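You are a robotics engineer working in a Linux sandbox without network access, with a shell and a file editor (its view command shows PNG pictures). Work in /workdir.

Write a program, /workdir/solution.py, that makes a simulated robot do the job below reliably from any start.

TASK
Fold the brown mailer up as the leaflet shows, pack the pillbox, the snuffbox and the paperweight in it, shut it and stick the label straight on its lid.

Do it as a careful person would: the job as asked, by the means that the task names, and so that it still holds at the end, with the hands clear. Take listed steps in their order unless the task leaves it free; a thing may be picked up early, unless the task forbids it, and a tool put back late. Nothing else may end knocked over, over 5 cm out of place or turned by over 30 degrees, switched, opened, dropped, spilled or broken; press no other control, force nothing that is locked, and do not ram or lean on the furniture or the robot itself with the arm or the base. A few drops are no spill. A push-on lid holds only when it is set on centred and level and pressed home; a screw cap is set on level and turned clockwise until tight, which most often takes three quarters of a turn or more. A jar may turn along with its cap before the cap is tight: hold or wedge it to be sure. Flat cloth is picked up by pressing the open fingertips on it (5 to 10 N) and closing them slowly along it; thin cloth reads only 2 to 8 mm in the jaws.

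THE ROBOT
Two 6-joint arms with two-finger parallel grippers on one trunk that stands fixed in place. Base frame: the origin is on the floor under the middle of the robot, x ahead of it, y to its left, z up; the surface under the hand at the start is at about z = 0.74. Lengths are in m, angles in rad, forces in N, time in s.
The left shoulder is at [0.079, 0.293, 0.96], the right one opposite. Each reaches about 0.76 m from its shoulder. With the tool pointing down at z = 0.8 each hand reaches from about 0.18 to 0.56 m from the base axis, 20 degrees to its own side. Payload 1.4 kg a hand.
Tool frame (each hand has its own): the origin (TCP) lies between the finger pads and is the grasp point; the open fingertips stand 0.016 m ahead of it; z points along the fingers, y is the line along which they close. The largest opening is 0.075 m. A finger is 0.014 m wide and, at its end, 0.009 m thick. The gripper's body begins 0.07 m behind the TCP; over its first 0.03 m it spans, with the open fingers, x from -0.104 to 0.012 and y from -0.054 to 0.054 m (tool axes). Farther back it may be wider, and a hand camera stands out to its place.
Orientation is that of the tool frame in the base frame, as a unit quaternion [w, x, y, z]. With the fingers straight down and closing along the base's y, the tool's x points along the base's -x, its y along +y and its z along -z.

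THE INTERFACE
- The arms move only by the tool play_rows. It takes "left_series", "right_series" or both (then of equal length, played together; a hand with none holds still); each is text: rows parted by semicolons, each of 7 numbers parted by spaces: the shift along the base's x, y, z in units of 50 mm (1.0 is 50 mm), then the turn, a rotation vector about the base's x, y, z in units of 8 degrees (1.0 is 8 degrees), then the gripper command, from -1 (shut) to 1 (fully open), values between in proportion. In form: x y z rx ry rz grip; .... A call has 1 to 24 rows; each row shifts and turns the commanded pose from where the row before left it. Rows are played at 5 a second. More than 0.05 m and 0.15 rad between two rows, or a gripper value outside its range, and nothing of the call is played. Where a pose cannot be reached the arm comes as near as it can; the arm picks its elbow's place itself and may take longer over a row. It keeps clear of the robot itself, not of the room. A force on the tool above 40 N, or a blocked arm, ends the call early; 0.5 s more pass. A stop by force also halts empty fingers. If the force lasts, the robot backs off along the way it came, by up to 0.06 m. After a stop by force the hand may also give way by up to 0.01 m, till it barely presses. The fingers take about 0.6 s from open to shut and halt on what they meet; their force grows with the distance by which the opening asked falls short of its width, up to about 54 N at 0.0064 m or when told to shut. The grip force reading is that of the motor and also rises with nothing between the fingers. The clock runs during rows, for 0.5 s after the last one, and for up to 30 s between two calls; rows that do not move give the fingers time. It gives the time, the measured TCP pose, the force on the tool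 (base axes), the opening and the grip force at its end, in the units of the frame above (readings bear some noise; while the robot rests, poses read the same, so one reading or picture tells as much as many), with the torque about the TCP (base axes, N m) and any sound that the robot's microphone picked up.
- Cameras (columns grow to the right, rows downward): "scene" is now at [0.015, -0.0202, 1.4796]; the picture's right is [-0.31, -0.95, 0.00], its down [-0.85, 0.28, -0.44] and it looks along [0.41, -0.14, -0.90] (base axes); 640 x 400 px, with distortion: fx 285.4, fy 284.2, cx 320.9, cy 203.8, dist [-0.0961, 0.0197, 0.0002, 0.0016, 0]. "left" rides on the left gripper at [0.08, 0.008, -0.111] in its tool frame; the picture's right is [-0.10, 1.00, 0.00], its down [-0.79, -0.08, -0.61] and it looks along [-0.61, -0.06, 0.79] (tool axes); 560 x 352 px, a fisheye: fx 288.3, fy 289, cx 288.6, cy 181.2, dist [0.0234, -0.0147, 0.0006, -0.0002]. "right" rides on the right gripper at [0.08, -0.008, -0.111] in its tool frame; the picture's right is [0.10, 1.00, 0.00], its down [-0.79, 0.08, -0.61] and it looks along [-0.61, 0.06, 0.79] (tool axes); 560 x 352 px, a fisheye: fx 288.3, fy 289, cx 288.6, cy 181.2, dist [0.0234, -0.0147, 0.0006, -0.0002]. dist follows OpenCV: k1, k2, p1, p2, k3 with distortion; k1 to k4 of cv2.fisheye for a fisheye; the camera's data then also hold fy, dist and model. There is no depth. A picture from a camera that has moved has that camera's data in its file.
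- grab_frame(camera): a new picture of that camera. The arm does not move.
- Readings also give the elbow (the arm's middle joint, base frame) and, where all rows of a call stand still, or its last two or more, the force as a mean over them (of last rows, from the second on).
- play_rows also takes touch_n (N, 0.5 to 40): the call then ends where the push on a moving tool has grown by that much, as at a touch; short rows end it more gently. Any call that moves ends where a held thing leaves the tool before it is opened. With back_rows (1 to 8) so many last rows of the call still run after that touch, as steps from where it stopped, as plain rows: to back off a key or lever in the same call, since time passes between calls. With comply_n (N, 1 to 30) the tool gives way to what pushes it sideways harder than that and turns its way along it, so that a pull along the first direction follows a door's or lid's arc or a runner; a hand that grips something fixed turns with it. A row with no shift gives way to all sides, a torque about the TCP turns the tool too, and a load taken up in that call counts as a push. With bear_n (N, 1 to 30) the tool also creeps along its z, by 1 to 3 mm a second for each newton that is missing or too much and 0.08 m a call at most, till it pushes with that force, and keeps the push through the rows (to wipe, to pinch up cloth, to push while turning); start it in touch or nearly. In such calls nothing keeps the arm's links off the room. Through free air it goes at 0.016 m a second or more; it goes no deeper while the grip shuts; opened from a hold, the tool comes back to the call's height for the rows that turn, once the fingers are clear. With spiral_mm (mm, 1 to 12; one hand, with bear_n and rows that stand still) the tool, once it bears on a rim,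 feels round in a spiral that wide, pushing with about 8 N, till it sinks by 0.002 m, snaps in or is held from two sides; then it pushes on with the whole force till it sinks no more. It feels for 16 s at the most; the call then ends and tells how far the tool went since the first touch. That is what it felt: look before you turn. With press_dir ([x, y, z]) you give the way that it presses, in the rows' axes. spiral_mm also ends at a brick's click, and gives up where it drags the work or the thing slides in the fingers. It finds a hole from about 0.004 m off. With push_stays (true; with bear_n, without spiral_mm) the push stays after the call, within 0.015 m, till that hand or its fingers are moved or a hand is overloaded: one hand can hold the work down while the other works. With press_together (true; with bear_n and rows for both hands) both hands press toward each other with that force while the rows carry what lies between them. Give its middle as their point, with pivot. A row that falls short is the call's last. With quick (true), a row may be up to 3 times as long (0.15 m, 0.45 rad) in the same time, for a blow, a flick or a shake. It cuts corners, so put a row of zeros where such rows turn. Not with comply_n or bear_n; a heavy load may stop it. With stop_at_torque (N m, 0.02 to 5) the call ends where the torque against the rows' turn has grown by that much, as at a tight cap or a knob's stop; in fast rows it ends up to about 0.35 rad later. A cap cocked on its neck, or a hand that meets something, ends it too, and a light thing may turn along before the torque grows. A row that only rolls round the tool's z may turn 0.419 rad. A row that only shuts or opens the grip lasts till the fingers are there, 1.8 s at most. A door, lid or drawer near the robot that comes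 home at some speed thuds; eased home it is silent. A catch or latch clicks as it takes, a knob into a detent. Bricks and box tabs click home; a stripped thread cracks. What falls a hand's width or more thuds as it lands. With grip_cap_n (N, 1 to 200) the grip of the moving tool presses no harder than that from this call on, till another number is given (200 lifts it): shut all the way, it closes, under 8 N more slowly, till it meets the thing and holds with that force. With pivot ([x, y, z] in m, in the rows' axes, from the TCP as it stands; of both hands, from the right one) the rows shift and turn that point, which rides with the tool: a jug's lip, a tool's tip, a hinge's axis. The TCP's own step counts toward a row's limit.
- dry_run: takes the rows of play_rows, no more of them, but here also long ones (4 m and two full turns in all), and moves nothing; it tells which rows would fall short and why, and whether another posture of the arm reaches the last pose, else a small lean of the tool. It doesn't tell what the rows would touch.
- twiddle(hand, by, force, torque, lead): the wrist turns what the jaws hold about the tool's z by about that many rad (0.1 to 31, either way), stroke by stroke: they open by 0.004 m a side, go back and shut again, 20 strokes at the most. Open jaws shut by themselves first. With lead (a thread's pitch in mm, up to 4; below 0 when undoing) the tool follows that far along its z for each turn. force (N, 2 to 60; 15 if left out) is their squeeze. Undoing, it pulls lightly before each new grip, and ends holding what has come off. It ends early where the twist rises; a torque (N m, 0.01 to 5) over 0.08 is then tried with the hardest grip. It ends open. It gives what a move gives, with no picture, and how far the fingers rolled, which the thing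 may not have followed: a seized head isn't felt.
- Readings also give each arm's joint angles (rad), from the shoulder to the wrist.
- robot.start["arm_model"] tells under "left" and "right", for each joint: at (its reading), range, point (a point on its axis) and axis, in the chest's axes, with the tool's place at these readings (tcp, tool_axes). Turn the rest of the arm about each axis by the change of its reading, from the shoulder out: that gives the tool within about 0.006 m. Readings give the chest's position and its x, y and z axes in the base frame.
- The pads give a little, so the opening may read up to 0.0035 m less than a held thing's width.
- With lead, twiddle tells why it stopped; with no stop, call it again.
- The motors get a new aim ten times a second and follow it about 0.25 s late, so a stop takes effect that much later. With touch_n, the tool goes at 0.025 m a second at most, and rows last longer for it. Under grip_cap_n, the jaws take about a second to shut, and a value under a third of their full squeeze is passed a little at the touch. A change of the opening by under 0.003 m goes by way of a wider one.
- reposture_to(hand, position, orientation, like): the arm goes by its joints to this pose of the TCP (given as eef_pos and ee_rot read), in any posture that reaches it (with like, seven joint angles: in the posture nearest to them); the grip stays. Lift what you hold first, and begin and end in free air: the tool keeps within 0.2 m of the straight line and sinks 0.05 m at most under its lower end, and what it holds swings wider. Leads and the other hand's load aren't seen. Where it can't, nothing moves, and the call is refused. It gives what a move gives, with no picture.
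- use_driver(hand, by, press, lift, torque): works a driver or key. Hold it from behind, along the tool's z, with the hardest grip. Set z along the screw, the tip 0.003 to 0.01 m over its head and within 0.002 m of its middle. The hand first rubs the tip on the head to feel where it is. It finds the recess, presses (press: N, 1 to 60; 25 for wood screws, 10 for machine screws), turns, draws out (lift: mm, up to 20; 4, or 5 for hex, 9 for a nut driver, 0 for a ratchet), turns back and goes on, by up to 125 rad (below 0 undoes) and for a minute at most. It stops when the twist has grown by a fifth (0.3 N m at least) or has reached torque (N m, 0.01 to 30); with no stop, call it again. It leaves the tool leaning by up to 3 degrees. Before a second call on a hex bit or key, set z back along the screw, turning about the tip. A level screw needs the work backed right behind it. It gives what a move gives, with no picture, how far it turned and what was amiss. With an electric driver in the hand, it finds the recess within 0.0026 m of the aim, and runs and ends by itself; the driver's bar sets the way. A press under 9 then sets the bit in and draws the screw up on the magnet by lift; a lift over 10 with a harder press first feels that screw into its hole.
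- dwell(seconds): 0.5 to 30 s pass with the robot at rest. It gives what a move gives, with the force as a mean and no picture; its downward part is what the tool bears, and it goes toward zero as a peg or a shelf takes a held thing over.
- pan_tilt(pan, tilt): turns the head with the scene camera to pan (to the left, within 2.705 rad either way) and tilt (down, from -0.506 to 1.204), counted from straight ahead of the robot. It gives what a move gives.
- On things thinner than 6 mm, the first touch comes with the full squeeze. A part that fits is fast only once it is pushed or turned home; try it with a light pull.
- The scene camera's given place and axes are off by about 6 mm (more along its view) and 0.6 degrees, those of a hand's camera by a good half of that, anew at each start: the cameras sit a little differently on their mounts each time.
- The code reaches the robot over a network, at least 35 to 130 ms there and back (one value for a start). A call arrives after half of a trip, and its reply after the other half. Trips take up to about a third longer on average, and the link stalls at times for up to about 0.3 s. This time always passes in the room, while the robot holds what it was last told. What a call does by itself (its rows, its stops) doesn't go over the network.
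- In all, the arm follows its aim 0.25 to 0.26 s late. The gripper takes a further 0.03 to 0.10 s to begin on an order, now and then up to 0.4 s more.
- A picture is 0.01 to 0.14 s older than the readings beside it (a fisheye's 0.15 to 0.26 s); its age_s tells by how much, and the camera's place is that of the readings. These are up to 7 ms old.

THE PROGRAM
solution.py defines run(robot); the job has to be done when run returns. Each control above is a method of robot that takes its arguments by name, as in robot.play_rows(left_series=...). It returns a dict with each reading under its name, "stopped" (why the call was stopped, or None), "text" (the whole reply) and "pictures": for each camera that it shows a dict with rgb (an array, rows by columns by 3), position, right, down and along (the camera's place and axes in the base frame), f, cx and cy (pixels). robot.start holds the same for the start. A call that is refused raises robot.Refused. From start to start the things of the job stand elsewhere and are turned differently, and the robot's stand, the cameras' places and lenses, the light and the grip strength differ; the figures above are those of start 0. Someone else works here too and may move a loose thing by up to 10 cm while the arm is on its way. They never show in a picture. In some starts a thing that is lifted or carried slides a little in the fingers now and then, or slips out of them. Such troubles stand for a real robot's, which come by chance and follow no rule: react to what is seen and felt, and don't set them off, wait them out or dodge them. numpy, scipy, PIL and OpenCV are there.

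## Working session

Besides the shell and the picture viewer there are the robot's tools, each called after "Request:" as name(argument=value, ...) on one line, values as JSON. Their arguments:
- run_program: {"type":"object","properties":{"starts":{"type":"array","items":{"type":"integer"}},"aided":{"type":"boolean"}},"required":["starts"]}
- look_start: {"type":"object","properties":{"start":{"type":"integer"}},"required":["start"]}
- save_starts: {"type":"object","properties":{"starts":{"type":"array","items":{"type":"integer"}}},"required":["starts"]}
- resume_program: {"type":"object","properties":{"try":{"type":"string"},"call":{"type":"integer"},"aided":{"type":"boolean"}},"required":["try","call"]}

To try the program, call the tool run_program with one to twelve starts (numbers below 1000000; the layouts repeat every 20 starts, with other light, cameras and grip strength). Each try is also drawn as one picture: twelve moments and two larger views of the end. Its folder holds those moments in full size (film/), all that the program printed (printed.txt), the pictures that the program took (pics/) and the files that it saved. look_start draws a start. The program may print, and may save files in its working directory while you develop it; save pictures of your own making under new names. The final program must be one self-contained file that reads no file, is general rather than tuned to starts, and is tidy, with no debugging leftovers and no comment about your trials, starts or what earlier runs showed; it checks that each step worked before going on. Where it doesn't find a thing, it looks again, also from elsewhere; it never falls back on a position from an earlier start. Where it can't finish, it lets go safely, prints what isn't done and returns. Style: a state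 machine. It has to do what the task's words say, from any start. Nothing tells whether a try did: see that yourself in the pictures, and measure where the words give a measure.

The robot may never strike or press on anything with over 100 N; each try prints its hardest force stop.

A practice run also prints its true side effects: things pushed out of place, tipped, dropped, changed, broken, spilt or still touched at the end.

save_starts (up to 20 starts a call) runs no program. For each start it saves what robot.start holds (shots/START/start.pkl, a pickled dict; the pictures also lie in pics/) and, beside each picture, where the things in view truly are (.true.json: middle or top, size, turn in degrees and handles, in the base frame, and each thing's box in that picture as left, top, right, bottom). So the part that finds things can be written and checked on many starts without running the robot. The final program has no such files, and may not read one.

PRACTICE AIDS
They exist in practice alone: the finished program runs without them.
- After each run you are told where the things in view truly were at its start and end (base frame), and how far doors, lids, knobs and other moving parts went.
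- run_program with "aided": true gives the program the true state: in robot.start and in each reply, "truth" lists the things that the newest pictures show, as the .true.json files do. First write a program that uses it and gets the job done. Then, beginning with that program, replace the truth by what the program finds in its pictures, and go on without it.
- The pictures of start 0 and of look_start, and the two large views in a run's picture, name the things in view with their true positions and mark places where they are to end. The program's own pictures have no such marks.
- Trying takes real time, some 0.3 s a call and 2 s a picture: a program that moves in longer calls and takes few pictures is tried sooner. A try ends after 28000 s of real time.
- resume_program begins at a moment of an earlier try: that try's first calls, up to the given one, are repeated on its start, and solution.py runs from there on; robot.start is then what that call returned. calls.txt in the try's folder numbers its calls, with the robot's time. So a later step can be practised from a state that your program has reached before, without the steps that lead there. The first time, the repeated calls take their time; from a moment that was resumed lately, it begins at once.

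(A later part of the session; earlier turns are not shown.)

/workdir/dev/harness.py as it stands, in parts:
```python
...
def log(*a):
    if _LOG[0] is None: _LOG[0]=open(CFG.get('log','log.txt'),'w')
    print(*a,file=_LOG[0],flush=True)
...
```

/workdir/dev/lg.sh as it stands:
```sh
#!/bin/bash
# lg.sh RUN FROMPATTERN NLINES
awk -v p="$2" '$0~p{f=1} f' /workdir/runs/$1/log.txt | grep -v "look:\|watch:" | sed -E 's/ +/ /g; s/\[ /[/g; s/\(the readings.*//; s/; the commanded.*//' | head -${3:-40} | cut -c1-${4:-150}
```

```bash
cd /workdir; sed -n 75,148p src/f_walls.py; grep -h "== raise_back_wall" -A1 runs/09[23]*/log.txt | grep -v "^--" | sed -E 's/ +/ /g' | cut -c1-120 | head -8; dev/lg.sh 093_start120 "== lift_back_wall" 24 150
```

```text
    def drawn(pose):
        return pose * Pose((0, 0, -0.06))

    first = leg(rest, False, 14, 6).pose
    rows = rig.swing(side.hand, drawn(first), 0)
    rig.play({side.hand: rows + rig.line(side.hand, [first], after=rows[-1])})
    stroke(rig, side.hand, [leg(angle) for angle in np.linspace(rest, top, 2 + int((top - rest) / 10))])
    rig.robot.dwell(seconds=hold)
    legs = [leg(angle, False) for angle in np.linspace(top - 10, 100, 4)] + [leg(88, False, 3), leg(78, False, 8)]
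    stroke(rig, side.hand, legs + [drawn(legs[-1].pose)], 0.1)


BACK_WAY = {10: (150, 17, 86, 0.33, 0.3, -70, 0, 30, 0),
            36: (137, 37, 84, 0.33, 0.3, -70, 0, 30, 0),
            60: (122, 30, 82, 0.33, 0.3, -70, 0, 30, 0),
            90: (105, 15, 76, 0.33, 0.6, -70, 6, 30, 0),
            108: (78, 9, 70, 0.33, 0.9, -70, 16, 32, 0),
            122: (55, 7, 66, 0.34, 0.9, -70, 16, 28, 0),
            135: (51, 6, 66, 0.38, 0.5, -70, 10, 20, 0),
            155: (49, 5, 66, 0.64, 0.3, -70, 0, 12, 0)}
FRONT_WAY = {44: (47, 15, -78, 0.33, 0.1, 70, 0, 41, -9),
             70: (43, 10, -78, 0.33, 0.1, 70, 0, 41, -12),
             90: (42, 7, -78, 0.33, 0.15, 70, 0, 41, -15),
             132: (44, 6, -78, 0.38, 0.2, 70, 0, 41, -9),
             155: (45, 5, -78, 0.6, 0.2, 70, 0, 41, -6)}


def press_back(rig, mailer):
    """Fold the back wall far over the floor, so that it springs back to upright."""
    hold_down(rig, mailer.side('left'), (-10, 172, 3), tilted(92, 42), 22, 60)
    press_over(rig, mailer.side('right'), Flap((WALL_U, 0, CARD / 2), EX, 143), BACK_WAY, mailer['back'], 160, 8)
    rig.play({'left': let_up(rig, 'left', (0, 0.03, 0.08))})


def press_front(rig, mailer, more):
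    """Fold the front wall far over the floor, so that it springs back to upright."""
    right, att = mailer.side('right'), (70, 0, 41)
    hold_down(rig, mailer.side('left'), (-8, 182, 3), tilted(92, 32), 22, 60)
    rig.play({'right': rig.swing('right', right.pose((-110, 40, 130), att), 0)})
    press_over(rig, right, Flap((-WALL_U, 0, CARD / 2), -EX, 55.2), FRONT_WAY, mailer['front'] - 3, 161 + more, 10)
    rig.play({'left': let_up(rig, 'left', (0, 0.03, 0.08))})
    rig.move('right', [right.pose((-110, 60, 140), att)], 0.12)


def lift_front(rig, mailer):
    """Tip the blank back by its lid, pinch the raised front wall and bend it up against the table."""
    tipper, pincher, back = mailer.side('left'), mailer.side('right'), min(mailer['back'], 82)
    lid, att = Flap((WALL_U, 35, 1.4), EX, 118), (80, -38, 20)
    tips = [tipper.leg(lid.point(back - a, behind=-1.4 - tipper.reach(att, EX)), att) for a in (-10, 0, 8, 16, 23.5)]
    lean, gap, wall = 42, 50, Flap((-WALL_U, 65, 1.4), -EX, 16)
    jaws, across = (90, 0, 15, -lean), np.array([cosd(lean), 0, sind(lean)]) * gap / 2
    under = wall.point(90 - lean)
    before = under + (-52, 0, 8)
    rows = rig.swing('right', pincher.pose(before + across + (10, 20, 70), jaws), gap * MM)
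    rig.play({'right': rows + rig.line('right', [pincher.leg(before + across, jaws)], after=rows[-1])})
    aside = tips[0].pose.shifted(tipper.vector((-15, 130, 20)) * MM)
    rows = rig.swing('left', aside, 0)
    rig.play({'left': rows + rig.line('left', tips[:1], 0.12, after=rows[-1])})
    rig.move('left', tips[1:], 0.04)
    rig.move('right', [pincher.leg(under + across, jaws)], 0.04)

    def leg(angle, bend=1.0):
        return Leg(pincher.pose(wall.point(angle), jaws[:3] + (angle - 90,)), None,
                   pincher.wrench(-3.5 * bend * EZ, wall.hinge + 103 * EX - wall.point(angle)))

    rig.move('left', tips[-2:-1], 0.04)
    rig.move('right', [pincher.leg(under + across / 2, jaws, gap=gap / 2), leg(90 - lean)._replace(gap=0)], 0.02)
    rig.move('left', tips[-3::-1] + [aside], 0.12)
    rig.play({'left': rig.swing('left', PARK['left'])})
    rig.move('right', [leg(a) for a in (52, 60, 70, 80, 92)], 0.04, 25)
    rig.robot.dwell(seconds=3)
    rig.move('right', [leg(80, 0.5), leg(65, 0), leg(55, 0)], 0.04, 25)
    rig.grip('right', 0.02)
    rig.move('right', [pincher.pose(wall.point(55, 75) + 10 * EZ, jaws[:3] + (-35,))], 0.08)
== raise_back_wall from call 115 t=220 real=389: B=144 lid=6 tuck=1 LBe=-26 RBe=-26 Rw=1 | (297.7 12.7 -0.5)
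 128 drag_blank:16 l[-20 188 73] d[-2 0 0] g0 r[-17 186 71] d[-5 2 2] g0 | B=144 lid=6 tuck=1 LBe=-26 RBe=-26 Rw=1 | (29
== raise_back_wall from call 157 t=282 real=462: B=151 lid=2 LBe=-23 RBe=-23 Rw=1 | (308.8 41.0 0.6)
 170 drag_blank:16 l[-21 189 73] d[-1 -1 0] g0 r[-22 189 73] d[ 0 -1 0] g0 | B=151 lid=2 LBe=-23 RBe=-23 Rw=1 | (308.8 4
== raise_back_wall from call 143 t=274 real=448: B=151 lid=2 LBe=-22 RBe=-22 | (304.0 123.7 2.5)
 156 drag_blank:16 l[-25 190 72] d[ 3 -2 1] g0 r[-22 188 73] d[0 0 0] g0 | B=151 lid=2 LBe=-22 RBe=-22 | (304.0 123.6 2.
== raise_back_wall from call 130 t=238 real=405: B=150 lid=2 tuck=1 LBe=-21 RBe=-20 Rw=1 | (297.7 120.8 -4.2)
 143 drag_blank:16 l[-22 188 73] d[0 0 0] g0 r[-22 189 72] d[ 0 -1 1] g0 | B=150 lid=2 tuck=1 LBe=-21 RBe=-20 Rw=1 | (29
== lift_back_wall from call 124 t=213 real=349: B=30 Rw=1 | (292.4 -1.0 0.2)
 140 hold_down:6 l[-18 173 1] d[8 -1 2] g59 | B=30 Rw=1 | (292.7 -0.9 0.2)
 141 press_over:15 r[209 84 45] d[0 1 -1] g0 | B=30 Rw=1 | (293.0 -0.9 0.4)
 143 press_over:16 r[4 76 34] d[4 -10 -11] g0 l[-18 172 1] d[8 0 2] g59 | B=144 lid=14 LBe=-13 RBe=-13 Rw=1 | (292.2 -1.0 0.1)
 145 press_over:19 r[106 109 159] d[1 0 0] g0 l[-18 172 1] d[8 0 2] g59 | B=152 lid=2 tuck=1 LBe=-24 RBe=-24 Rw=1 | (292.0 -1.0 0.0)
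 146 press_back:4 l[-9 200 86] d[0 2 -3] g59 | B=152 lid=2 tuck=1 LBe=-24 RBe=-24 Rw=1 | (293.0 -1.0 0.3)
 147 fly:3 l[-23 159 220] d[-1 1 0] g74 r[-24 160 220] d[0 0 0] g75 | B=152 lid=2 tuck=1 LBe=-24 RBe=-24 Rw=1 | (293.0 -1.0 0.3)
 SEEN q203 1.5s B=92 LBe=-25 RBe=-24 (298.9 -2.0 0.7) err(6 -1 0.4) 
== raise_back_wall from call 139 t=250 real=410: B=152 lid=2 tuck=1 LBe=-24 RBe=-24 Rw=1 | (293.0 -1.0 0.3)
 152 drag_blank:16 l[-21 189 72] d[-1 -1 1] g0 r[-23 189 74] d[1 -1 -1] g0 | B=152 lid=2 tuck=1 LBe=-24 RBe=-24 Rw=1 | (292.9 -1.0 0.3)
 MOVED brown mailer 116 mm [0.409, 0.002, 0.742] -90.0 0 call 153
 154 drag_blank:17 l[110 214 63] d[0 0 0] g0 r[103 212 64] d[0 0 -1] g0 | B=152 lid=2 tuck=1 LBe=-24 RBe=-24 Rw=1 | (409.0 2.0 0.0)
 155 fly:3 l[51 161 220] d[-1 0 0] g74 r[45 158 220] d[0 1 0] g75 | B=152 tuck=1 LBe=-24 RBe=-24 Rw=1 | (409.0 2.0 0.0)
 SEEN q215 0.3s B=88 LBe=-24 RBe=-23 (415.8 0.8 0.3) err(7 -1 0.3) lid -2/0
== make_room from call 151 t=265 real=434: B=152 tuck=1 LBe=-24 RBe=-24 Rw=1 | (409.0 2.0 0.0)
 160 lift_front:10 r[-96 65 38] d[0 0 0] g50 | B=85 tuck=1 LBe=-24 RBe=-24 Rw=1 | (409.0 2.0 -0.0)
 161 lift_front:13 l[43 33 118] d[-2 2 1] g0 | B=85 tuck=1 LBe=-24 RBe=-24 Rw=1 | (409.0 2.0 -0.0)
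 162 lift_front:14 l[112 32 107] d[-4 3 -2] g0 | B=77 tuck=1 LBe=-18 RBe=-24 Rw=1 | (420.2 3.5 -2.2) t15
 163 lift_front:15 r[-44 65 31] d[1 0 -1] g50 | B=77 tuck=1 LBe=-18 RBe=-24 Rw=1 | (424.8 4.9 -1.5) t15
 164 lift_front:21 l[95 34 111] d[-1 1 1] g0 | B=77 tuck=1 LBe=-18 RBe=-24 Rw=1 | (425.9 5.0 -1.6) t15
 165 lift_front:22 r[-56 65 19] d[-6 0 -6] g2 | F=45 B=72 tuck=1 LBe=-19 RBe=-24 Rw=1 Ro=1 | (424.0 3.8 0.1)
 166 lift_front:23 l[28 164 140] d[-1 1 -1] g0 | F=45 B=72 tuck=1 LBe=-19 RBe=-24 Rw=1 Ro=1 | (424.0 3.7 0.0)
 167 lift_front:24 l[-174 400 232] d[0 0 -2] g0 | F=45 B=72 tuck=1 LBe=-19 RBe=-19 Rw=1 Ro=1 | (424.0 3.7 -0.0)
 168 lift_front:25 r[-38 68 28] d[-13 -3 -10] g2 | F=88 B=73 tuck=1 LBe=-19 RBe=-19 Rw=1 | (423.7 4.0 0.1)
```

```bash
cd /workdir; cat > dev/drift.py <<'E'
import re,sys,glob,numpy as np
np.set_printoptions(linewidth=220,precision=1,suppress=True)
for d in sorted(glob.glob('runs/%s*'%sys.argv[1])):
    rows=[]
    for l in open(d+'/log.txt'):
        m=re.match(r'\s*(\d+) fly:3\s+l\[.*?\] d\[(.*?)\] g\d+ r\[.*?\] d\[(.*?)\]',l)
        if m: rows.append([int(m.group(1))]+[int(x) for x in (m.group(2)+' '+m.group(3)).split()])
    a=np.array(rows,float)
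    if len(a)<8: continue
    print(d[5:],' | '.join(str(p[:,1:].mean(0).round().astype(int)) for p in np.array_split(a,4)),'sd',a[:,1:].std(0))
E
python3 dev/drift.py 093; python3 dev/drift.py 092; sed -n 150,290p src/a_base.py
```

```text
093_start120 [ 1  0 -1  0  0  0] | [-1  0 -1  1  1 -1] | [-2  0 -2  1  1 -2] | [-3 -1 -1  1  1 -5] sd [1.8 1.1 1.1 0.8 1.1 2.1]
093_start121 [ 1  0  0  1 -1  0] | [0 0 0 1 0 2] | [1 0 0 1 0 0] | [ 1 -1  2  0  1  0] sd [1.  1.  1.1 0.9 1.1 1.3]
093_start122 [ 1  0  0  0 -1  0] | [0 0 0 0 0 0] | [-1  1  0  0  1 -1] | [ 1  1  1  0 -1 -1] sd [1.2 1.1 1.  1.  1.4 1.3]
093_start123 [2 0 1 0 0 0] | [ 0 -1  0  0  0 -1] | [ 1  0  0 -2  0 -1] | [0 1 0 1 0 0] sd [1.4 1.3 1.  1.3 0.9 1.1]
093_start125 [ 1  0  1  0  0 -1] | [ 0 -1  2  0 -1  0] | [1 0 0 1 1 0] | [1 1 0 1 0 0] sd [1.3 1.2 1.2 1.1 1.  1.2]
093_start128 [ 0 -1  0  0  0 -1] | [ 2  0 -1  1 -2  0] | [1 0 0 1 0 1] | [1 0 0 0 0 0] sd [1.2 1.  1.1 0.9 1.2 1. ]
093_start129 [ 2 -2  0  1  0 -2] | [ 2 -1 -1  2  1 -1] | [-1 -1  2 -1  1  0] | [ 1 -2  1 -2  2  0] sd [1.5 1.5 1.6 1.9 0.9 1.1]
093_start131 [ 1 -1  0  1  0  0] | [2 1 0 0 1 0] | [ 0 -1  0  0  0  0] | [ 1  0 -1  1  1  1] sd [0.9 1.4 1.  1.4 1.3 1.1]
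093_start132 [0 2 1 0 1 0] | [0 0 0 2 0 1] | [0 0 0 0 0 0] | [ 1  0  0 -1  0  0] sd [1.6 1.5 1.3 1.5 1.2 1.3]
093_start133 [1 0 0 0 0 0] | [ 2  0 -1  0  0  0] | [1 0 1 1 0 0] | [ 0  0  0  1 -1  1] sd [1.  1.1 1.4 1.1 1.2 1. ]
093_start134 [ 1  1  0  1 -1  0] | [-1  1 -2  0 -2  0] | [-1  1 -2  0 -2 -1] | [ 0  0 -1  0 -1  0] sd [1.1 0.7 1.2 1.  1.4 0.9]
093_start137 [1 0 0 2 0 0] | [ 1 -1  0  1  0  0] | [1 0 1 0 0 0] | [ 1 -1  1  1  1  0] sd [0.9 0.9 1.2 1.2 1.1 0.9]
092_start107 [-1  0  0  0  0 -2] | [-1 -1  1  2 -1  1] | [1 0 1 2 0 0] | [ 0 -1  1  1 -1  1] sd [1.9 1.7 1.3 1.3 1.5 1.7]
092_start108 [ 1  1  0  0 -1 -1] | [ 0  1 -1  0  0  0] | [ 1  1 -1  0  0 -1] | [ 1  1 -1 -1  0 -1] sd [1.  0.8 0.8 0.8 1.  0.7]
092_start109 [ 1 -1  0  1  1  0] | [ 1 -2  0  0  0 -1] | [0 0 1 0 0 1] | [ 1  0  1  0 -1  1] sd [1.1 1.6 1.1 1.1 1.3 1.3]
092_start112 [0 1 1 1 0 1] | [ 0  0 -1  2  0  0] | [1 0 0 1 0 0] | [1 0 0 1 0 0] sd [0.9 0.9 0.9 1.  1.1 0.9]
092_start93 [ 1  0 -1  1  0  0] | [ 0  0 -1  1 -1  0] | [ 1 -1 -1 -1 -1  0] | [ 1 -1 -2 -1  0  0] sd [0.8 0.7 0.8 1.2 1.1 0.8]
092_start94 [ 1  0 -2  1  0  1] | [ 1 -1 -1  2  0  1] | [ 1  0 -1  2  1  1] | [ 2  0 -1  1  0  1] sd [1.2 0.8 1.1 1.2 1.  1.2]
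092_start95 [ 0  0  0  0 -1 -1] | [1 1 1 0 0 0] | [ 0  0 -1  0  0  0] | [ 0  0 -1  0  0  0] sd [0.8 1.2 0.9 0.8 0.9 0.8]
092_start96 [ 1  0 -1  0  3 -1] | [ 1 -1  0  1 -1  0] | [ 0  0  0  0 -1  1] | [ 0  0  0  0 -1  1] sd [1.4 1.4 1.3 1.2 2.3 1.6]
092_start97 [ 0 -1  2  1  0  1] | [-1 -2  2  0  1  1] | [-1 -3  3  0  1  0] | [ 0  0  1 -1  0 -1] sd [1.2 1.4 1.2 1.2 1.1 1.6]
092_start98 [ 0  0  0  2 -1  0] | [-2  0  0  0 -1  0] | [ 0  1  0  1  0 -1] | [ 0  1  0  1 -1 -1] sd [1.4 1.  0.8 1.  0.9 1.1]
092_start99 [ 1  0 -1  1  1  0] | [ 1  1  0  2  2 -2] | [ 1 -1  1  1  0  0] | [ 1 -1  0  1  0  0] sd [1.  1.4 1.3 1.2 1.4 1.3]
        self.limits = np.array(model['range'])[JOINTS]
        self.points = np.array(model['point'])[JOINTS] + chest
        self.axes = unit(np.array(model['axis'])[JOINTS])
        axes = Rotation.from_matrix(np.array(model['tool_axes']).T).as_matrix()
        self.home_tip = Pose(np.array(model['tcp']) + chest, axes) * TIP
        self.given_mount = self.home_tip.inverse() * picture_pose(start['pictures'][hand])
        self.forget()

    def forget(self):
        self.mount = self.given_mount
        self.errors = np.zeros(len(ERROR_SPREAD))
        self.sightings = []

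    def chain(self, q):
        """Tip pose, joint points and joint axes of the ideal arm."""
        R, t = np.eye(3), np.zeros(3)
        points, axes = np.empty((6, 3)), np.empty((6, 3))
        for j in range(6):
            points[j], axes[j] = R @ self.points[j] + t, R @ self.axes[j]
            R = R @ turn(self.axes[j] * (q[j] - self.home[j]))
            t = points[j] - R @ self.points[j]
        return Pose(t, R) * self.home_tip, points, axes

    def read_pose(self, q):
        return self.chain(q)[0]

    def sag(self, q):
        """How far the joints give under the arm's own weight."""
        tip, points, axes = self.chain(q)
        centres = np.vstack([(points[1:-1] + points[2:]) / 2, tip.apply((-0.04, 0, -0.126))])
        torque = np.zeros(6)
        for j in range(1, 6):
            lever = LINK_MASS[j - 1:] @ (centres[j - 1:] - points[j])
            torque[j] = 9.81 * (axes[j, 1] * lever[0] - axes[j, 0] * lever[1])
        return JOINT_FLEX * torque + JOINT_PLAY * np.tanh(torque / 0.05)

    def true_pose(self, q, errors=None, sag=None):
        e = self.errors if errors is None else errors
        tilt = turn(e[3:6])
        base = Pose(e[:3] + self.points[0] - tilt @ self.points[0], tilt)
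        sag = self.sag(q) if sag is None else sag
        return base * self.read_pose(q + e[6:12] + sag) * Pose(e[12:15], turn(e[15:18]))

    def solve(self, goal, q, true=True, margin=0.02):
        """Joint readings that put the tip at the goal, and what is left over (m).

        At a joint's limit, the tip's place goes before its attitude.
        """
        q, low, high = np.array(q, float), self.limits[:, 0] + margin, self.limits[:, 1] - margin
        if true:
            low[2] = LEAST_ELBOW
        for _ in range(40):
            tip, points, axes = self.chain(q)
            miss = (self.true_pose(q) if true else tip).step_to(goal)
            J, free = np.vstack([np.cross(axes, tip.p - points).T, axes.T]), np.ones(6, bool)
            while True:
                weight = np.repeat([1, 0.15 if free.all() else 0.025], 3)
                A = weight[:, None] * J * free
                step = np.linalg.solve(A.T @ A + 1e-5 * np.eye(6), A.T @ (weight * miss))
                halted = free & ((q <= low) & (step < 0) | (q >= high) & (step > 0))
                if not halted.any():
                    break
                free &= ~halted
            if np.abs(step).max() < 5e-5:
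                break
            q = np.clip(q + step * min(1.0, 0.4 / np.abs(step).max()), low, high)
        return q, float(np.linalg.norm(miss * np.repeat([1, 0.012], 3)))

    def room(self, pose):
        """How far (m) the hand is, at this pose, from the joints' limits, the robot's trunk and the table."""
        q, miss = self.solve(pose, self.home)
        hull = self.read_pose(q).apply(HAND_HULL)
        joints = min(np.min(q - self.limits[:, 0]), np.min(self.limits[:, 1] - q), q[2] - LEAST_ELBOW)
        return min(0.12 * joints - 10 * miss, np.maximum(hull[:, 0] - TRUNK_X, hull[:, 2] - TRUNK_Z).min(),
                   pose.apply(HAND_HULL)[:, 2].min() - TABLE_Z - 0.004)

    def calibrate(self):
        """Fit the arm's errors to all camera poses that were measured so far."""
        sags = [self.sag(q) for q, _, _ in self.sightings]

        def residuals(errors):
            parts = [errors / ERROR_SPREAD]
            for (q, camera, weight), sag in zip(self.sightings, sags):
                parts.append(weight @ camera.step_to(self.true_pose(q, errors, sag) * self.mount))
            return np.concatenate(parts)

        fit = least_squares(residuals, self.errors, x_scale=ERROR_SPREAD, max_nfev=8)
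        self.errors = fit.x
        return np.sqrt(np.mean(fit.fun[len(ERROR_SPREAD):].reshape(-1, 6) ** 2, axis=1))


# ----------------------------------------------------------------- cameras

def picture_pose(picture):
    axes = np.array([picture['right'], picture['down'], picture['along']]).T
    return Pose(picture['position'], Rotation.from_matrix(axes).as_matrix())


TABLE_COLOUR = np.float32([62, 92, 92])


class View:
    """A picture with its lens and the pose of its camera. Its colours are balanced by those of the table."""

    def __init__(self, picture, pose, name):
        self.rgb = np.asarray(picture['rgb'])
        self.height, self.width = self.rgb.shape[:2]
        self.focal = np.array([picture['f'], picture.get('fy', picture['f'])], float)
        self.centre = np.array([picture['cx'], picture['cy']], float) - 0.5
        self.dist = np.array(picture.get('dist', np.zeros(5)), float)
        self.fisheye = picture.get('model') == 'fisheye'
        self.pose, self.name = pose, name
        smooth = gaussian_filter(self.rgb.astype(np.float32), (0.5, 0.5, 0))
        sparse = smooth[::4, ::4].reshape(-1, 3)
        green = sparse[sparse[:, 1] > 1.15 * sparse[:, 0] + 3]
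        if len(green) > 300:
            smooth *= TABLE_COLOUR / np.median(green, axis=0)
        self.light = smooth.sum(axis=2) + 12
        self.warmth = smooth[..., 0] - smooth[..., 1]
        self.red = self.warmth / self.light
        self.yellow = (smooth[..., 1] - smooth[..., 2]) / self.light
        self.card = (self.red > 0.025) & (self.red < 0.17) & (self.yellow > 0.03) & (self.yellow < 0.2)
        self.table = (self.red < -0.05) & (self.yellow < 0.13)
        tint = self.red + self.yellow
        plain = (np.abs(self.red) < 0.035) & (tint < 0.06)
        robot = cv2.dilate(cv2.erode(np.uint8(plain & (self.light < 330)), np.ones((4, 4))), np.ones((7, 7)))
        kind = (self.card & (tint > 0.085)) * 1.0 - (self.table | plain & (self.light > 400))
        self.layers = np.float32(np.dstack([tint, np.log(self.light), kind, robot]))

    def project(self, points, pose=None):
        X = (pose or self.pose).local(points)
        d = self.dist
        if self.fisheye:
            r = np.hypot(X[..., 0], X[..., 1]) + 1e-12
            angle = np.arctan2(r, X[..., 2])
            a2 = angle * angle
            xy = X[..., :2] * (angle * (1 + a2 * (d[0] + a2 * (d[1] + a2 * (d[2] + a2 * d[3])))) / r)[..., None]
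        else:
            z = np.maximum(X[..., 2], 1e-3)
            a, b = X[..., 0] / z, X[..., 1] / z
            r2 = np.minimum(a * a + b * b, 4)
```

```bash
cd /workdir; sed -n 60,217p src/c_fit.py
```

```text
    def edges(self, view, camera, panels, reach):
        """The edges of these panels that a view should show, and how they match what lies within `reach` pixels of them."""
        chosen = panels[EDGE_OWNERS]
        owners = EDGE_OWNERS[chosen]
        points, tangents, outward, normals = (EDGE_SAMPLES[chosen] @ self.axes[owners]).transpose(1, 0, 2)
        points = points + self.origins[owners]
        distance = np.linalg.norm(points - camera.p, axis=1)
        across = np.cross(tangents, points - camera.p)
        length, across = np.linalg.norm(across, axis=1) / distance, unit(across * np.sign(dot(across, outward) + 1e-12)[:, None])
        points += CARD / 2 * MM * normals * np.sign(dot(normals, across))[:, None]
        beyond = self.depths(camera.p, unit(points + 1.5 * MM * across - camera.p)) - distance
        seen = (beyond > 5 * MM) & (dot(across, outward) > 0.1)
        pixels, shifted = view.project(np.stack([points[seen], points[seen] + MM * across[seen]]), camera)
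        scale = np.linalg.norm(shifted - pixels, axis=1)
        miss, fit, support = match_edges(view, pixels, (shifted - pixels) / scale[:, None], np.isinf(beyond[seen]), reach)
        return Edges(owners[seen], points[seen], across[seen], scale / MM, miss, fit * length[seen], support * length[seen])


def match_edges(view, pixels, normals, outline, reach):
    """For each edge point: the offset of the best match, how clear that is, and how far the picture speaks for an edge here."""
    if not len(pixels):
        return np.zeros((3, 0))
    offsets = np.arange(-reach - 2, reach + 2.1, 0.5)
    spots = (pixels[:, None] + offsets[:, None] * normals[:, None]).astype(np.float32)
    tint, shade, kind, hidden = cv2.remap(view.layers, spots, None, cv2.INTER_LINEAR, borderValue=(0, 0, 0, 1)).transpose(2, 0, 1)
    step = np.hypot((tint[:, 2:-6] - tint[:, 6:-2]) / 0.06, (shade[:, 2:-6] - shade[:, 6:-2]) / 0.2)
    inside, outside, clear = kind[:, :-8], kind[:, 8:], 1 - np.maximum(hidden[:, :-8], hidden[:, 8:])
    likely = np.where(outline[:, None], 1 - 0.6 * outside.clip(0), 1 + outside.clip(None, 0))
    fit = step / (step + 0.6) * inside.clip(0) * likely * clear * (1 - 0.4 * (offsets[4:-4] / reach) ** 2)
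    best, middle = fit.argmax(axis=1), len(offsets) // 2
    against = 0.3 - 0.5 * kind[:, 0].clip(None, 0) + 0.2 * outline * kind[:, -1].clip(0)
    return offsets[4:-4][best], fit.max(axis=1), fit.max(axis=1) - against * (1 - hidden[:, middle - 4:middle + 5].max(axis=1))


class Fit:
    """Fits the mailer's place and angles to its edges in several views."""

    def __init__(self, views, mailer, expected=None):
        self.views, self.mailer, self.guess, self.expected = views, mailer, dict(mailer.angles), expected
        self.slips = np.zeros((len(views), 6))

    def edges(self, mailer, panels=CARRIES[0], reach=2):
        shape = Shape(mailer)
        return [shape.edges(view, view.pose.nudged(slip), panels, reach) for view, slip in zip(self.views, self.slips)]

    def support(self, mailer=None, panels=CARRIES[0]):
        """For each panel, how far the pictures speak for its edges."""
        return sum(np.bincount(edges.owners, edges.support, len(NAMES)) for edges in self.edges(mailer or self.mailer, panels))

    def refine(self, reaches, give):
        """Least squares steps; each hinge may leave its guessed angle by about `give` degrees."""
        count = len(NAMES) - 1
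        doubt = np.r_[0.05, 0.05, 0.3, np.radians(np.broadcast_to(give, len(NAMES))[1:]), np.tile(CAMERA_DOUBT, len(self.views))]
        for reach in reaches:
            mailer, shape, rows, misses = self.mailer, Shape(self.mailer), [], []
            hinges, axes = (np.array([[getattr(panel, part)] for panel in PANELS.values()]) @ shape.axes for part in ('hinge', 'axis'))
            hinges = hinges + shape.origins[:, None]
            for k, (view, edges) in enumerate(zip(self.views, self.edges(mailer, reach=reach))):
                moments = np.cross(edges.points, edges.across)
                folds = (moments @ axes[:, 0].T + edges.across @ np.cross(hinges, axes)[:, 0].T) * CARRIES.T[edges.owners]
                slips = np.zeros((len(moments), len(self.views), 6))
                slips[:, k] = -np.c_[edges.across, moments - np.cross(view.pose.p, edges.across)]
                turns = moments[:, 2] - np.cross(mailer.pose.p, edges.across)[:, 2]
                rows.append(np.c_[edges.across[:, :2], turns, folds[:, 1:], slips.reshape(len(slips), -1)] * edges.scale[:, None])
                misses.append((edges.miss, (edges.fit - 0.15).clip(0)))
            J, (miss, weight) = np.vstack(rows), np.hstack(misses)
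            offset = np.r_[0, 0, 0, np.radians([mailer[name] - self.guess[name] for name in NAMES[1:]]), self.slips.ravel()]
            step = np.zeros(len(doubt))
            for width in (reach, reach / 2, reach / 4):
                robust = J.T * (weight / (1 + ((miss - J @ step) / width) ** 2) / (1 + reach / 2))
                step = np.linalg.solve(robust @ J + np.diag(doubt ** -2), robust @ miss - offset / doubt ** 2)
            angles = {name: mailer[name] + turned for name, turned in zip(NAMES[1:], np.degrees(step[3:]))}
            self.mailer = Mailer(mailer.pose.nudged(np.r_[step[:2], 0, 0, 0, step[2]]), angles)
            self.slips += step[3 + count:].reshape(-1, 6)

    def scan(self, name, loose):
        """Try all angles of one hinge. Of the panels that it carries, those on loose hinges can only speak for an angle."""
        panels, span = CARRIES[NAMES.index(name)], FOLD_RANGE[name.split()[-1]]
        unsure = np.isin(NAMES, [other for child in carried_by(name)[1:] if child in loose for other in carried_by(child)])

        def score(angle):
            support = self.support(self.mailer.folded({name: angle}), panels)
            return support[~unsure | (support > 0)].sum() - min(0.08 * abs(angle - self.expected[name]), 4)

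        stride = 3.0 if panels[NAMES.index('lid')] else 6.0
        best = max([self.mailer[name], *np.arange(*span, stride)], key=score)
        best = max(best + stride * np.array([0, -0.33, 0.33]), key=score)
        self.mailer, self.guess[name] = self.mailer.folded({name: best}), best

    def settle(self, loose, fixed, give):
        """Scan the loose hinges and those that the pictures speak against, till none of them moves."""
        for _ in range(3):
            old = self.mailer
            loose = (loose | {name for name, support in zip(NAMES, self.support()) if support < -4}) - set(fixed)
            for name in NAMES:
                if name in loose and FOLD_RANGE.get(name.split()[-1]):
                    self.scan(name, loose)
            self.refine((4, 3, 2), give)
            moved = [name for name in NAMES if abs(self.mailer[name] - old[name]) > 8]
            if not moved:
                break
            loose = {other for name in moved for other in carried_by(name) + [PANELS[name].parent]}


def search_mailer(view, mailer, reach, yaws):
    """The level pose near the mailer's at which its outline fits the picture best, and how well."""
    cell, half, around = 0.003, 0.36, mailer.pose.p
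    size = int(2 * half / cell)
    ticks = np.arange(-reach - half, reach + half, cell)
    grid = np.stack([*np.meshgrid(around[0] + ticks, around[1] + ticks), np.full((len(ticks),) * 2, TABLE_Z)], -1)
    evidence = view.sample(view.layers[..., 2], view.project(grid))
    best = (-np.inf, None)
    for yaw in yaws:
        rays = Shape(Mailer(Pose.level(*around[:2], yaw), mailer.angles)).corners - view.pose.p
        shadows = (view.pose.p - around + rays * (TABLE_Z - view.pose.p[2]) / rays[..., 2:])[..., :2]
        shape = np.zeros((size, size), np.uint8)
        for corners in np.round((shadows + half) / cell * 8).astype(np.int32):
            cv2.fillConvexPoly(shape, corners, 1, shift=3)
        rim = cv2.dilate(shape, np.ones((17, 17), np.uint8))
        scores = cv2.matchTemplate(evidence, 2.0 * shape.astype(np.float32) - rim, cv2.TM_CCORR) / rim.sum()
        _, score, _, (column, row) = cv2.minMaxLoc(scores)
        if score > best[0]:
            best = score, Pose.level(around[0] - reach + column * cell, around[1] - reach + row * cell, yaw)
    return best[1], best[0]


def lid_gape(views, box):
    """By how many degrees a lid that is nearly shut stands open: the hands' views show a dark gap along its near edges."""
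    gapes, shifts, along, across = np.meshgrid(np.arange(-3, 24), np.arange(-3, 3.1, 0.5), np.arange(15, 96, 4), (-1.3, 1.3), indexing='ij')
    points = np.stack([WALL_U - along * cosd(gapes), WING_V + shifts + across, LID_HEIGHT + CARD / 2 + along * sind(gapes)], axis=-1) * MM
    contrast = 0
    for view in views:
        shade = view.sample(view.layers[..., 1], view.project(box.apply(points * (1, SIDE[view.name], 1))))
        contrast += np.tanh(2 * (shade[..., 0] - shade[..., 1])).mean(axis=2).max(axis=1)
    return gapes[contrast.argmax(), 0, 0, 0]


def fit_mailer(views, before, expected, fixed):
    """The mailer as the views show it, and how well they do; the first view is from above.

    `expected` gives likely angles of the hinges that were worked on since it was seen before, `fixed` those that can't have moved.
    """
    give = np.array([0.3 if name in fixed else 12 if name in expected else 3 for name in NAMES])
    guess = before.folded(expected | fixed)
    starts = [guess]
    for mailer in (guess, before.folded(fixed))[:1 + bool(expected)]:
        for reach, yaws in ((0.13, np.arange(-40, 41, 5)), (0.02, np.arange(-4, 5, 2))):
            mailer = Mailer(search_mailer(views[0], mailer, reach, mailer.pose.yaw + yaws)[0], mailer.angles)
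        starts.append(mailer)
    fits, best = [Fit(views, start, guess.angles) for start in starts], (None, -np.inf)
    for fit in fits:
        fit.refine((12, 8, 5, 3), give)
    for fit in sorted(fits, key=lambda fit: -fit.support().sum()) + [Fit(views, guess, guess.angles)]:
        fit.settle(set(expected), fixed, give)
        best = max(best, (fit.mailer, fit.support().sum()), key=lambda found: found[1])
        if best[1] > WELL_SEEN:
            break
    return best
```

```bash
cd /workdir; cat dev/dry.py; cat dev/fake.py | head -90; cat dev/x1.py dev/sub.py; sed -n 1,40p dev/vis.py
```

```text
# whole job offline on a layout: python3 dev/dry.py N [middle] ; prints tight margins
import sys
exec(open('/workdir/dev/fake.py').read())
CFG['snap']=False
def dry(n,middle=None,verbose=True,state='find_label',stop=None,every=3,prep=None):
    T=things(n); f=Fake(); f.start=start(n); job=Job(f); rig=f.rig=job.rig; JOB[0]=job; rig.look=lambda *a,**k:None
    m=T['brown mailer']; W=dict(m=Mailer(Pose.level(*m['centre'][:2],m['yaw']+90)),spots={k:Pose.level(*T[k]['centre'][:2],T[k]['yaw']) for k in THINGS},
        label=Pose.level(*T['label']['centre'][:2],T['label']['yaw']+90,LABEL_Z),held=None)
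    job.mailer=W['m']; job.label=W['label']; G=globals(); saved={k:G[k] for k in('slide_box','drag_blank','drag_box','carry','pick')}
    for k in('slide_box','drag_blank','drag_box'):
        def w(rig,box,goal,*a,k=k): saved[k](rig,box,goal,*a); W['m']=Mailer(goal,W['m'].angles)
        G[k]=w
    def pick_(rig,spot,grasp):
        W['held']=min(W['spots'],key=lambda k:np.linalg.norm(W['spots'][k].p-spot)); W['g']=grasp; G['holds']=lambda *a:True
        if verbose: print('  pick',W['held'],spot*1000,grasp)
        return saved['pick'](rig,spot,grasp)
    def carry_(rig,grasp,way):
        r=saved['carry'](rig,grasp,way); p=(way[-1]*Pose((0,0,-0.006))).p; s=W['spots'][W['held']]
        W['spots'][W['held']]=Pose.level(*p[:2],s.yaw+np.degrees(np.arctan2(-way[-1].R[0,1],way[-1].R[1,1]))-W['g'].yaw); return r
    G['pick'],G['carry']=pick_,carry_
    class E(Eyes):
        def survey(s,mailer,expected,fixed): W['m']=W['m'].folded(expected); s.watch(mailer.pose); return W['m']
        def label_on_lid(s,box): return Pose()
        def glance(s,m,*a): return m.pose
    class V: pass
    G['find_thing']=lambda v,n,*a:(W['spots'][n],1); G['find_label']=lambda *a:(W['label'],1); G['fit_label']=lambda v,l:(l,1)
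    sw=rig.swing
    def swing(h,goal,gap=None,after=None):
        r=sw(h,goal,gap,after); d=rig.turn_joints(h,goal,0,after or rig.row[h])
        if len(r)!=len(d) and verbose: print('    detour',W['state'],sys._getframe(1).f_code.co_name,h,len(d),len(r))
        return r
    rig.swing=swing
    job.eyes=E(rig); orig=rig.play; out=[]; seen=set(); low={h:[] for h in HANDS}; feeder=W['label']*Pose((0.0453,0,-0.0375))
    def play(rows,*a,**k):
        N=max(len(r) for r in rows.values()); R={h:(rows[h]+[rows[h][-1]]*N)[:N] if h in rows else [rig.row[h]]*N for h in HANDS}; M={}
        fr=sys._getframe(1)
        while fr.f_code.co_name in('move','grip','stroke','play'): fr=fr.f_back
        name=fr.f_code.co_name; tag='%s/%s:%d'%(W['state'],name,fr.f_lineno-fr.f_code.co_firstlineno)
        def note(k,v,w=''):
            if k not in M or v<M[k][0]: M[k]=(v,w)
        sc=Scene(W['m'].pose,W['m'].angles)
        for i in sorted(set(list(range(0,N,every))+[N-1])):
            C={}
            for h in HANDS:
                r=R[h][i]; tip,P,A=rig.arms[h].chain(r.joints); d=np.c_[np.cross(A,tip.p-P),A]@r.push/JOINT_STIFFNESS; C[h]=r.joints+d/max(1,np.abs(d).max()/MOST_LEAD)
            for h in rows:
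                r=R[h][i]; lim=rig.arms[h].limits; mm=np.minimum(C[h]-lim[:,0],lim[:,1]-C[h]); note(h[0]+'.lim',np.degrees(mm.min())*2+12*(mm.argmin()==5),'j%d'%(mm.argmin()+1)); note(h[0]+'.block',*blockm(h,C[h],r.gap))
                pose=rig.arms[h].true_pose(r.joints); pcs=hand_pieces(pose,r.gap); P=np.vstack([T_.apply(p.pts) for _,T_,p in pcs]); L=links(h,r.joints)
                low[h].append((tag,P[P[:,2]<0.83],W['m'].pose))
                note(h[0]+'.table',min(T_.apply(p.v)[:,2].min() for n_,T_,p in pcs if n_ not in('tip','finger'))*1000-740)
                if name!='take_label': note(h[0]+'.feeder',min((np.abs(feeder.local(P))-(.06,.059,.0375)).max(axis=1).min(),((np.abs(feeder.local(L[:,:3]))-(.06,.059,.0375)).max(axis=1)-L[:,3]).min())*1000)
                for k_,s in W['spots'].items():
                    if name not in('pick','carry') or k_!=W['held']:
                        if W['state'] not in('turn_box','place_box') and not inside(s.p,W['m'].pose): note(h[0]+'.'+k_,np.maximum(np.linalg.norm((P-s.p)[:,:2],axis=1)-.022,P[:,2]-.763).min()*1000)
                if name in SWINGS or (name,fr.f_lineno-fr.f_code.co_firstlineno) in SWINGS: note(h[0]+'.card',*clear(h,pose,r.gap,sc,(),r.joints)[0]['card'])
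            l,r=R['left'][i],R['right'][i]
            if np.linalg.norm(rig.arms['left'].read_pose(l.joints).p-rig.arms['right'].read_pose(r.joints).p)<0.33:
                for nm,a_,b_ in (('cmd',C['left'],C['right']),('real',l.joints,r.joints)):
                    c=clear('left',ARMS['left'].read_pose(a_),l.gap,EMPTY,(),a_,('right',ARMS['right'].read_pose(b_),r.gap,b_))[0]['other']; note(nm,c[0]+15,c[1])
        t={k:v for k,v in M.items() if v[0]<(7 if 'card' in k else 12) and not (k[1:]=='.card' and (name in('block_box','unblock_box') or v[0]>=0 and (W['state']=='fold_sides' or name=='carry')))}
        if tag in seen: t={}
        seen.add(tag) if t and name not in('pick','carry','look_closely') else 0
        if t: out.append((tag,t)); verbose and print('%-38s'%tag,fmt(t))
        return orig(rows,*a,**k)
    rig.play=play; W['state']='park'; park(rig)
    if prep: prep(job,W)
    try:
        while state and state!=stop:
            W['state']=state; nxt=getattr(job,state)(); state=nxt and nxt.__name__
            if middle is not None: job.middle=middle
    except Failure as e: print('FAILURE',state,e)
    G.update(saved); print('layout',n,'middle %.3f'%job.middle,job.hold,job.to_do)
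    return out,low,job
SWINGS={'watch','widen_slot','park','hold_down','find_things','look_closely','look_at_label','find_label','leave_floor','block_box','unblock_box','carry','pack','stick_label'}
if __name__=='__main__' and len(sys.argv)>1 and sys.argv[0].endswith('dry.py'):
    out,low,job=dry(int(sys.argv[1]),float(sys.argv[2]) if len(sys.argv)>2 else None)
    pickle.dump(low,open('/tmp/low%s.pkl'%sys.argv[1],'wb'))
exec(open('/workdir/dev/geo.py').read())
class Fake:
    "offline robot: follows commands exactly"
    Refused=KeyboardInterrupt
    def dry_run(s,**k): return {'text':'every row is in reach'}
    def __init__(s): s.start=S0; s.rig=None; s.verbose=False
    def play_rows(s,**k):
        if s.verbose:
            for a,b in k.items(): print(a); print(np.array([[float(x) for x in r.split()] for r in b.split(';')])*[50,50,50,8,8,8,1])
        r=dict(s.rig.reply); r['stopped']=None; r['text']='click'
        for h in HANDS:
            q=s.rig.row[h].joints; T=s.rig.arms[h].read_pose(q)*TIP.inverse(); x,y,z,w=Rotation.from_matrix(T.R).as_quat()
            r[h+'_eef_pos']=T.p; r[h+'_ee_rot']=[w,x,y,z]; r[h+'_joint angles']=np.insert(q,2,0); r[h+'_finger_gap']=s.rig.row[h].gap
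        return r
    def dwell(s,**k): return s.rig.reply
    def pan_tilt(s,**k): return s.rig.reply
def fake(path):
    f=Fake(); rig,kw=restore(f,path); f.rig=rig; return rig,kw,f
def blockm(hand,q,gap):
    pose=ARMS[hand].read_pose(q); L=links(hand,q)
    return min(min((block_d(T.apply(p.pts)).min()*1000-20,n) for n,T,p in hand_pieces(pose,gap)),((block_d(L[7:,:3])-L[7:,3]).min()*1000-20,'link'))
SCENE=[None]; TOUCH=[()]
def watch(rig,every=2):
    "print worst margins of each play"
    orig=rig.play
    def play(rows,**k):
        n=max(len(r) for r in rows.values()); R={h:(rows[h]+[rows[h][-1]]*n)[:n] if h in rows else [rig.row[h]]*n for h in HANDS}
        W={}
        def note(k,v,i):
            if k not in W or v[0]<W[k][0]: W[k]=(v[0],'%s@%d/%d'%(v[1],i,n))
        for i in sorted(set(list(range(0,n,every))+[n-1])):
            C={}
            for h in HANDS:
                r=R[h][i]; tip,P,A=rig.arms[h].chain(r.joints); d=np.c_[np.cross(A,tip.p-P),A]@r.push/JOINT_STIFFNESS; C[h]=r.joints+d/max(1,np.abs(d).max()/MOST_LEAD)
            for h in rows:
                r=R[h][i]; lim=rig.arms[h].limits; m=np.minimum(C[h]-lim[:,0],lim[:,1]-C[h])
                note(h[0]+'.lim',(np.degrees(m.min()),'j%d'%(m.argmin()+1)),i); note(h[0]+'.block',blockm(h,C[h],r.gap),i)
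                o=OTHER[h]; sc=SCENE[0](i/max(n-1,1)) if callable(SCENE[0]) else SCENE[0] or Scene(Pose.level(2,0,0),{})
                c,_=clear(h,rig.arms[h].true_pose(r.joints),r.gap,sc,TOUCH[0],r.joints)
                note(h[0]+'.table',c['table'],i)
                if SCENE[0]: note(h[0]+'.card',c['card'],i)
            c,_=clear('left',ARMS['left'].read_pose(C['left']),R['left'][i].gap,Scene(Pose.level(2,0,0),{}),(),C['left'],('right',ARMS['right'].read_pose(C['right']),R['right'][i].gap,C['right']))
            note('other',c['other'],i)
            l,r=R['left'][i],R['right'][i]; c,_=clear('left',rig.arms['left'].true_pose(l.joints),l.gap,Scene(Pose.level(2,0,0),{}),(),l.joints,('right',rig.arms['right'].true_pose(r.joints),r.gap,r.joints)); note('real',(c['other'][0]+15,c['other'][1]),i)
        import inspect; print('%-16s'%'<'.join(f.function[:9] for f in inspect.stack()[1:3]),fmt({k:v for k,v in W.items() if v[0]<(12 if 'lim' in k or 'card' in k else 25)}))
        return orig(rows,**k)
    rig.play=play
Spy.__getattr__=lambda s,name:getattr(s.r,name)
EMPTY=Scene(Pose.level(2,0,0),{})
def cmdq(h,leg,q=None):
    q=ARMS[h].solve(leg.pose,ARMS[h].home if q is None else q,true=False)[0]; tip,P,A=ARMS[h].chain(q)
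    return q,q+np.c_[np.cross(A,tip.p-P),A]@(NO_PUSH if leg.push is None else leg.push)/JOINT_STIFFNESS
def pair(l,r):
    "real and commanded clearance of two legs (left, right)"
    (ql,cl),(qr,cr)=cmdq('left',l),cmdq('right',r); gl,gr=l.gap or 0,r.gap or 0
    f=lambda a,b:clear('left',ARMS['left'].read_pose(a),gl,EMPTY,(),a,('right',ARMS['right'].read_pose(b),gr,b))[0]['other'][0]+15
    return f(ql,qr),f(cl,cr)
def solo(h,leg,sc,touch=()):
    q,c=cmdq(h,leg); o,_=clear(h,leg.pose,leg.gap or 0,sc,touch,q); o['block']=blockm(h,c,leg.gap or 0); return o

def after(job):
    rig=job.rig
    if 'label' in rig.robot.truth:
        t=rig.robot.truth['label']; b=true_mailer(rig.robot.truth,rig.robot.now).pose
        log('LABEL AT',(b.local(t['centre'])/MM).round(),round(wrap(t['yaw']+90-b.yaw)),t['tilt'],job.hold)
def probe(job):
    rig=job.rig; label=job.label; arm=rig.arms['right']
    if label.p[0]>0.34: return
    job.eyes.look_at_label(label)
    for roll in (-90,90):
        for pitch in (55,45,35,25,15):
            out=[]
            for slant in (-45,-30,-15,0,15,30,45):
                legs=scoop(label,Hold(roll,slant,pitch)); room=min(arm.room(l.pose) for l in legs[1:3])
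                try: ok=room>-0.02 and rig.in_reach('right',approach_label(rig,legs))
                except Failure: ok=False
                out.append('%4d%s'%(room*1000,'*' if ok else ' '))
            log('HOLDS',roll,pitch,*out)
CFG.update(after=after)
def sub(path,*pairs):
    s=open('/workdir/'+path).read()
    for a,b in pairs:
        assert a in s,(path,a)
        s=s.replace(a,b)
    open('/workdir/'+path,'w').write(s)
exec(open('/workdir/dev/off.py').read())
from PIL import Image
def truth_of(d):
    m=true_mailer(d['truth'],d['now']) or Mailer(d['before'][0],true_angles(d['truth']))
    return m
def overlay(v,m,pose=None,scale=2,box=None,colour=(0,255,255),img=None):
    im=cv2.resize(v.rgb,None,fx=scale,fy=scale,interpolation=cv2.INTER_CUBIC) if img is None else img
    allp=[]
    for n,P in m.panel_poses().items():
        o=PANELS[n].outline; o=np.vstack([a+(b-a)*t for a,b in zip(o,np.roll(o,-1,0)) for t in np.arange(0,1,.1)])
        px=(v.project(P.apply(o),pose)+.5)*scale-.5; allp.append(px)
        for p in px: cv2.circle(im,tuple(np.round(p).astype(int)),0,colour,-1)
    return im,np.vstack(allp)
def crop(im,px,w,h):
    c=((px.min(0)+px.max(0))/2).astype(int); x=int(np.clip(c[0]-w//2,0,im.shape[1]-w)); y=int(np.clip(c[1]-h//2,0,im.shape[0]-h))
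    return im[y:y+h,x:x+w]
def path_of(t):
    r,c=t.split(':'); a,b=r.split('/'); return glob.glob('/workdir/runs/%s_start%s/snap_%s_*.pkl'%(a,b,c))[0]
def show(V,m,size=440):
    fit=Fit(V,m); out=[]
    for v,e,sc in zip(V,fit.edges(m),(2.5,1.25,1.25)):
        im=cv2.resize(v.rgb,None,fx=sc,fy=sc,interpolation=cv2.INTER_CUBIC); px=(v.project(e.points)+.5)*sc-.5
        for p,s in zip(px,e.support): cv2.circle(im,tuple(np.round(p).astype(int)),1,(0,255,0) if s>0.1 else (255,0,0) if s<-0.1 else (255,255,0),-1)
        out.append(crop(im,px,size+60,size))
    return np.hstack(out)
```

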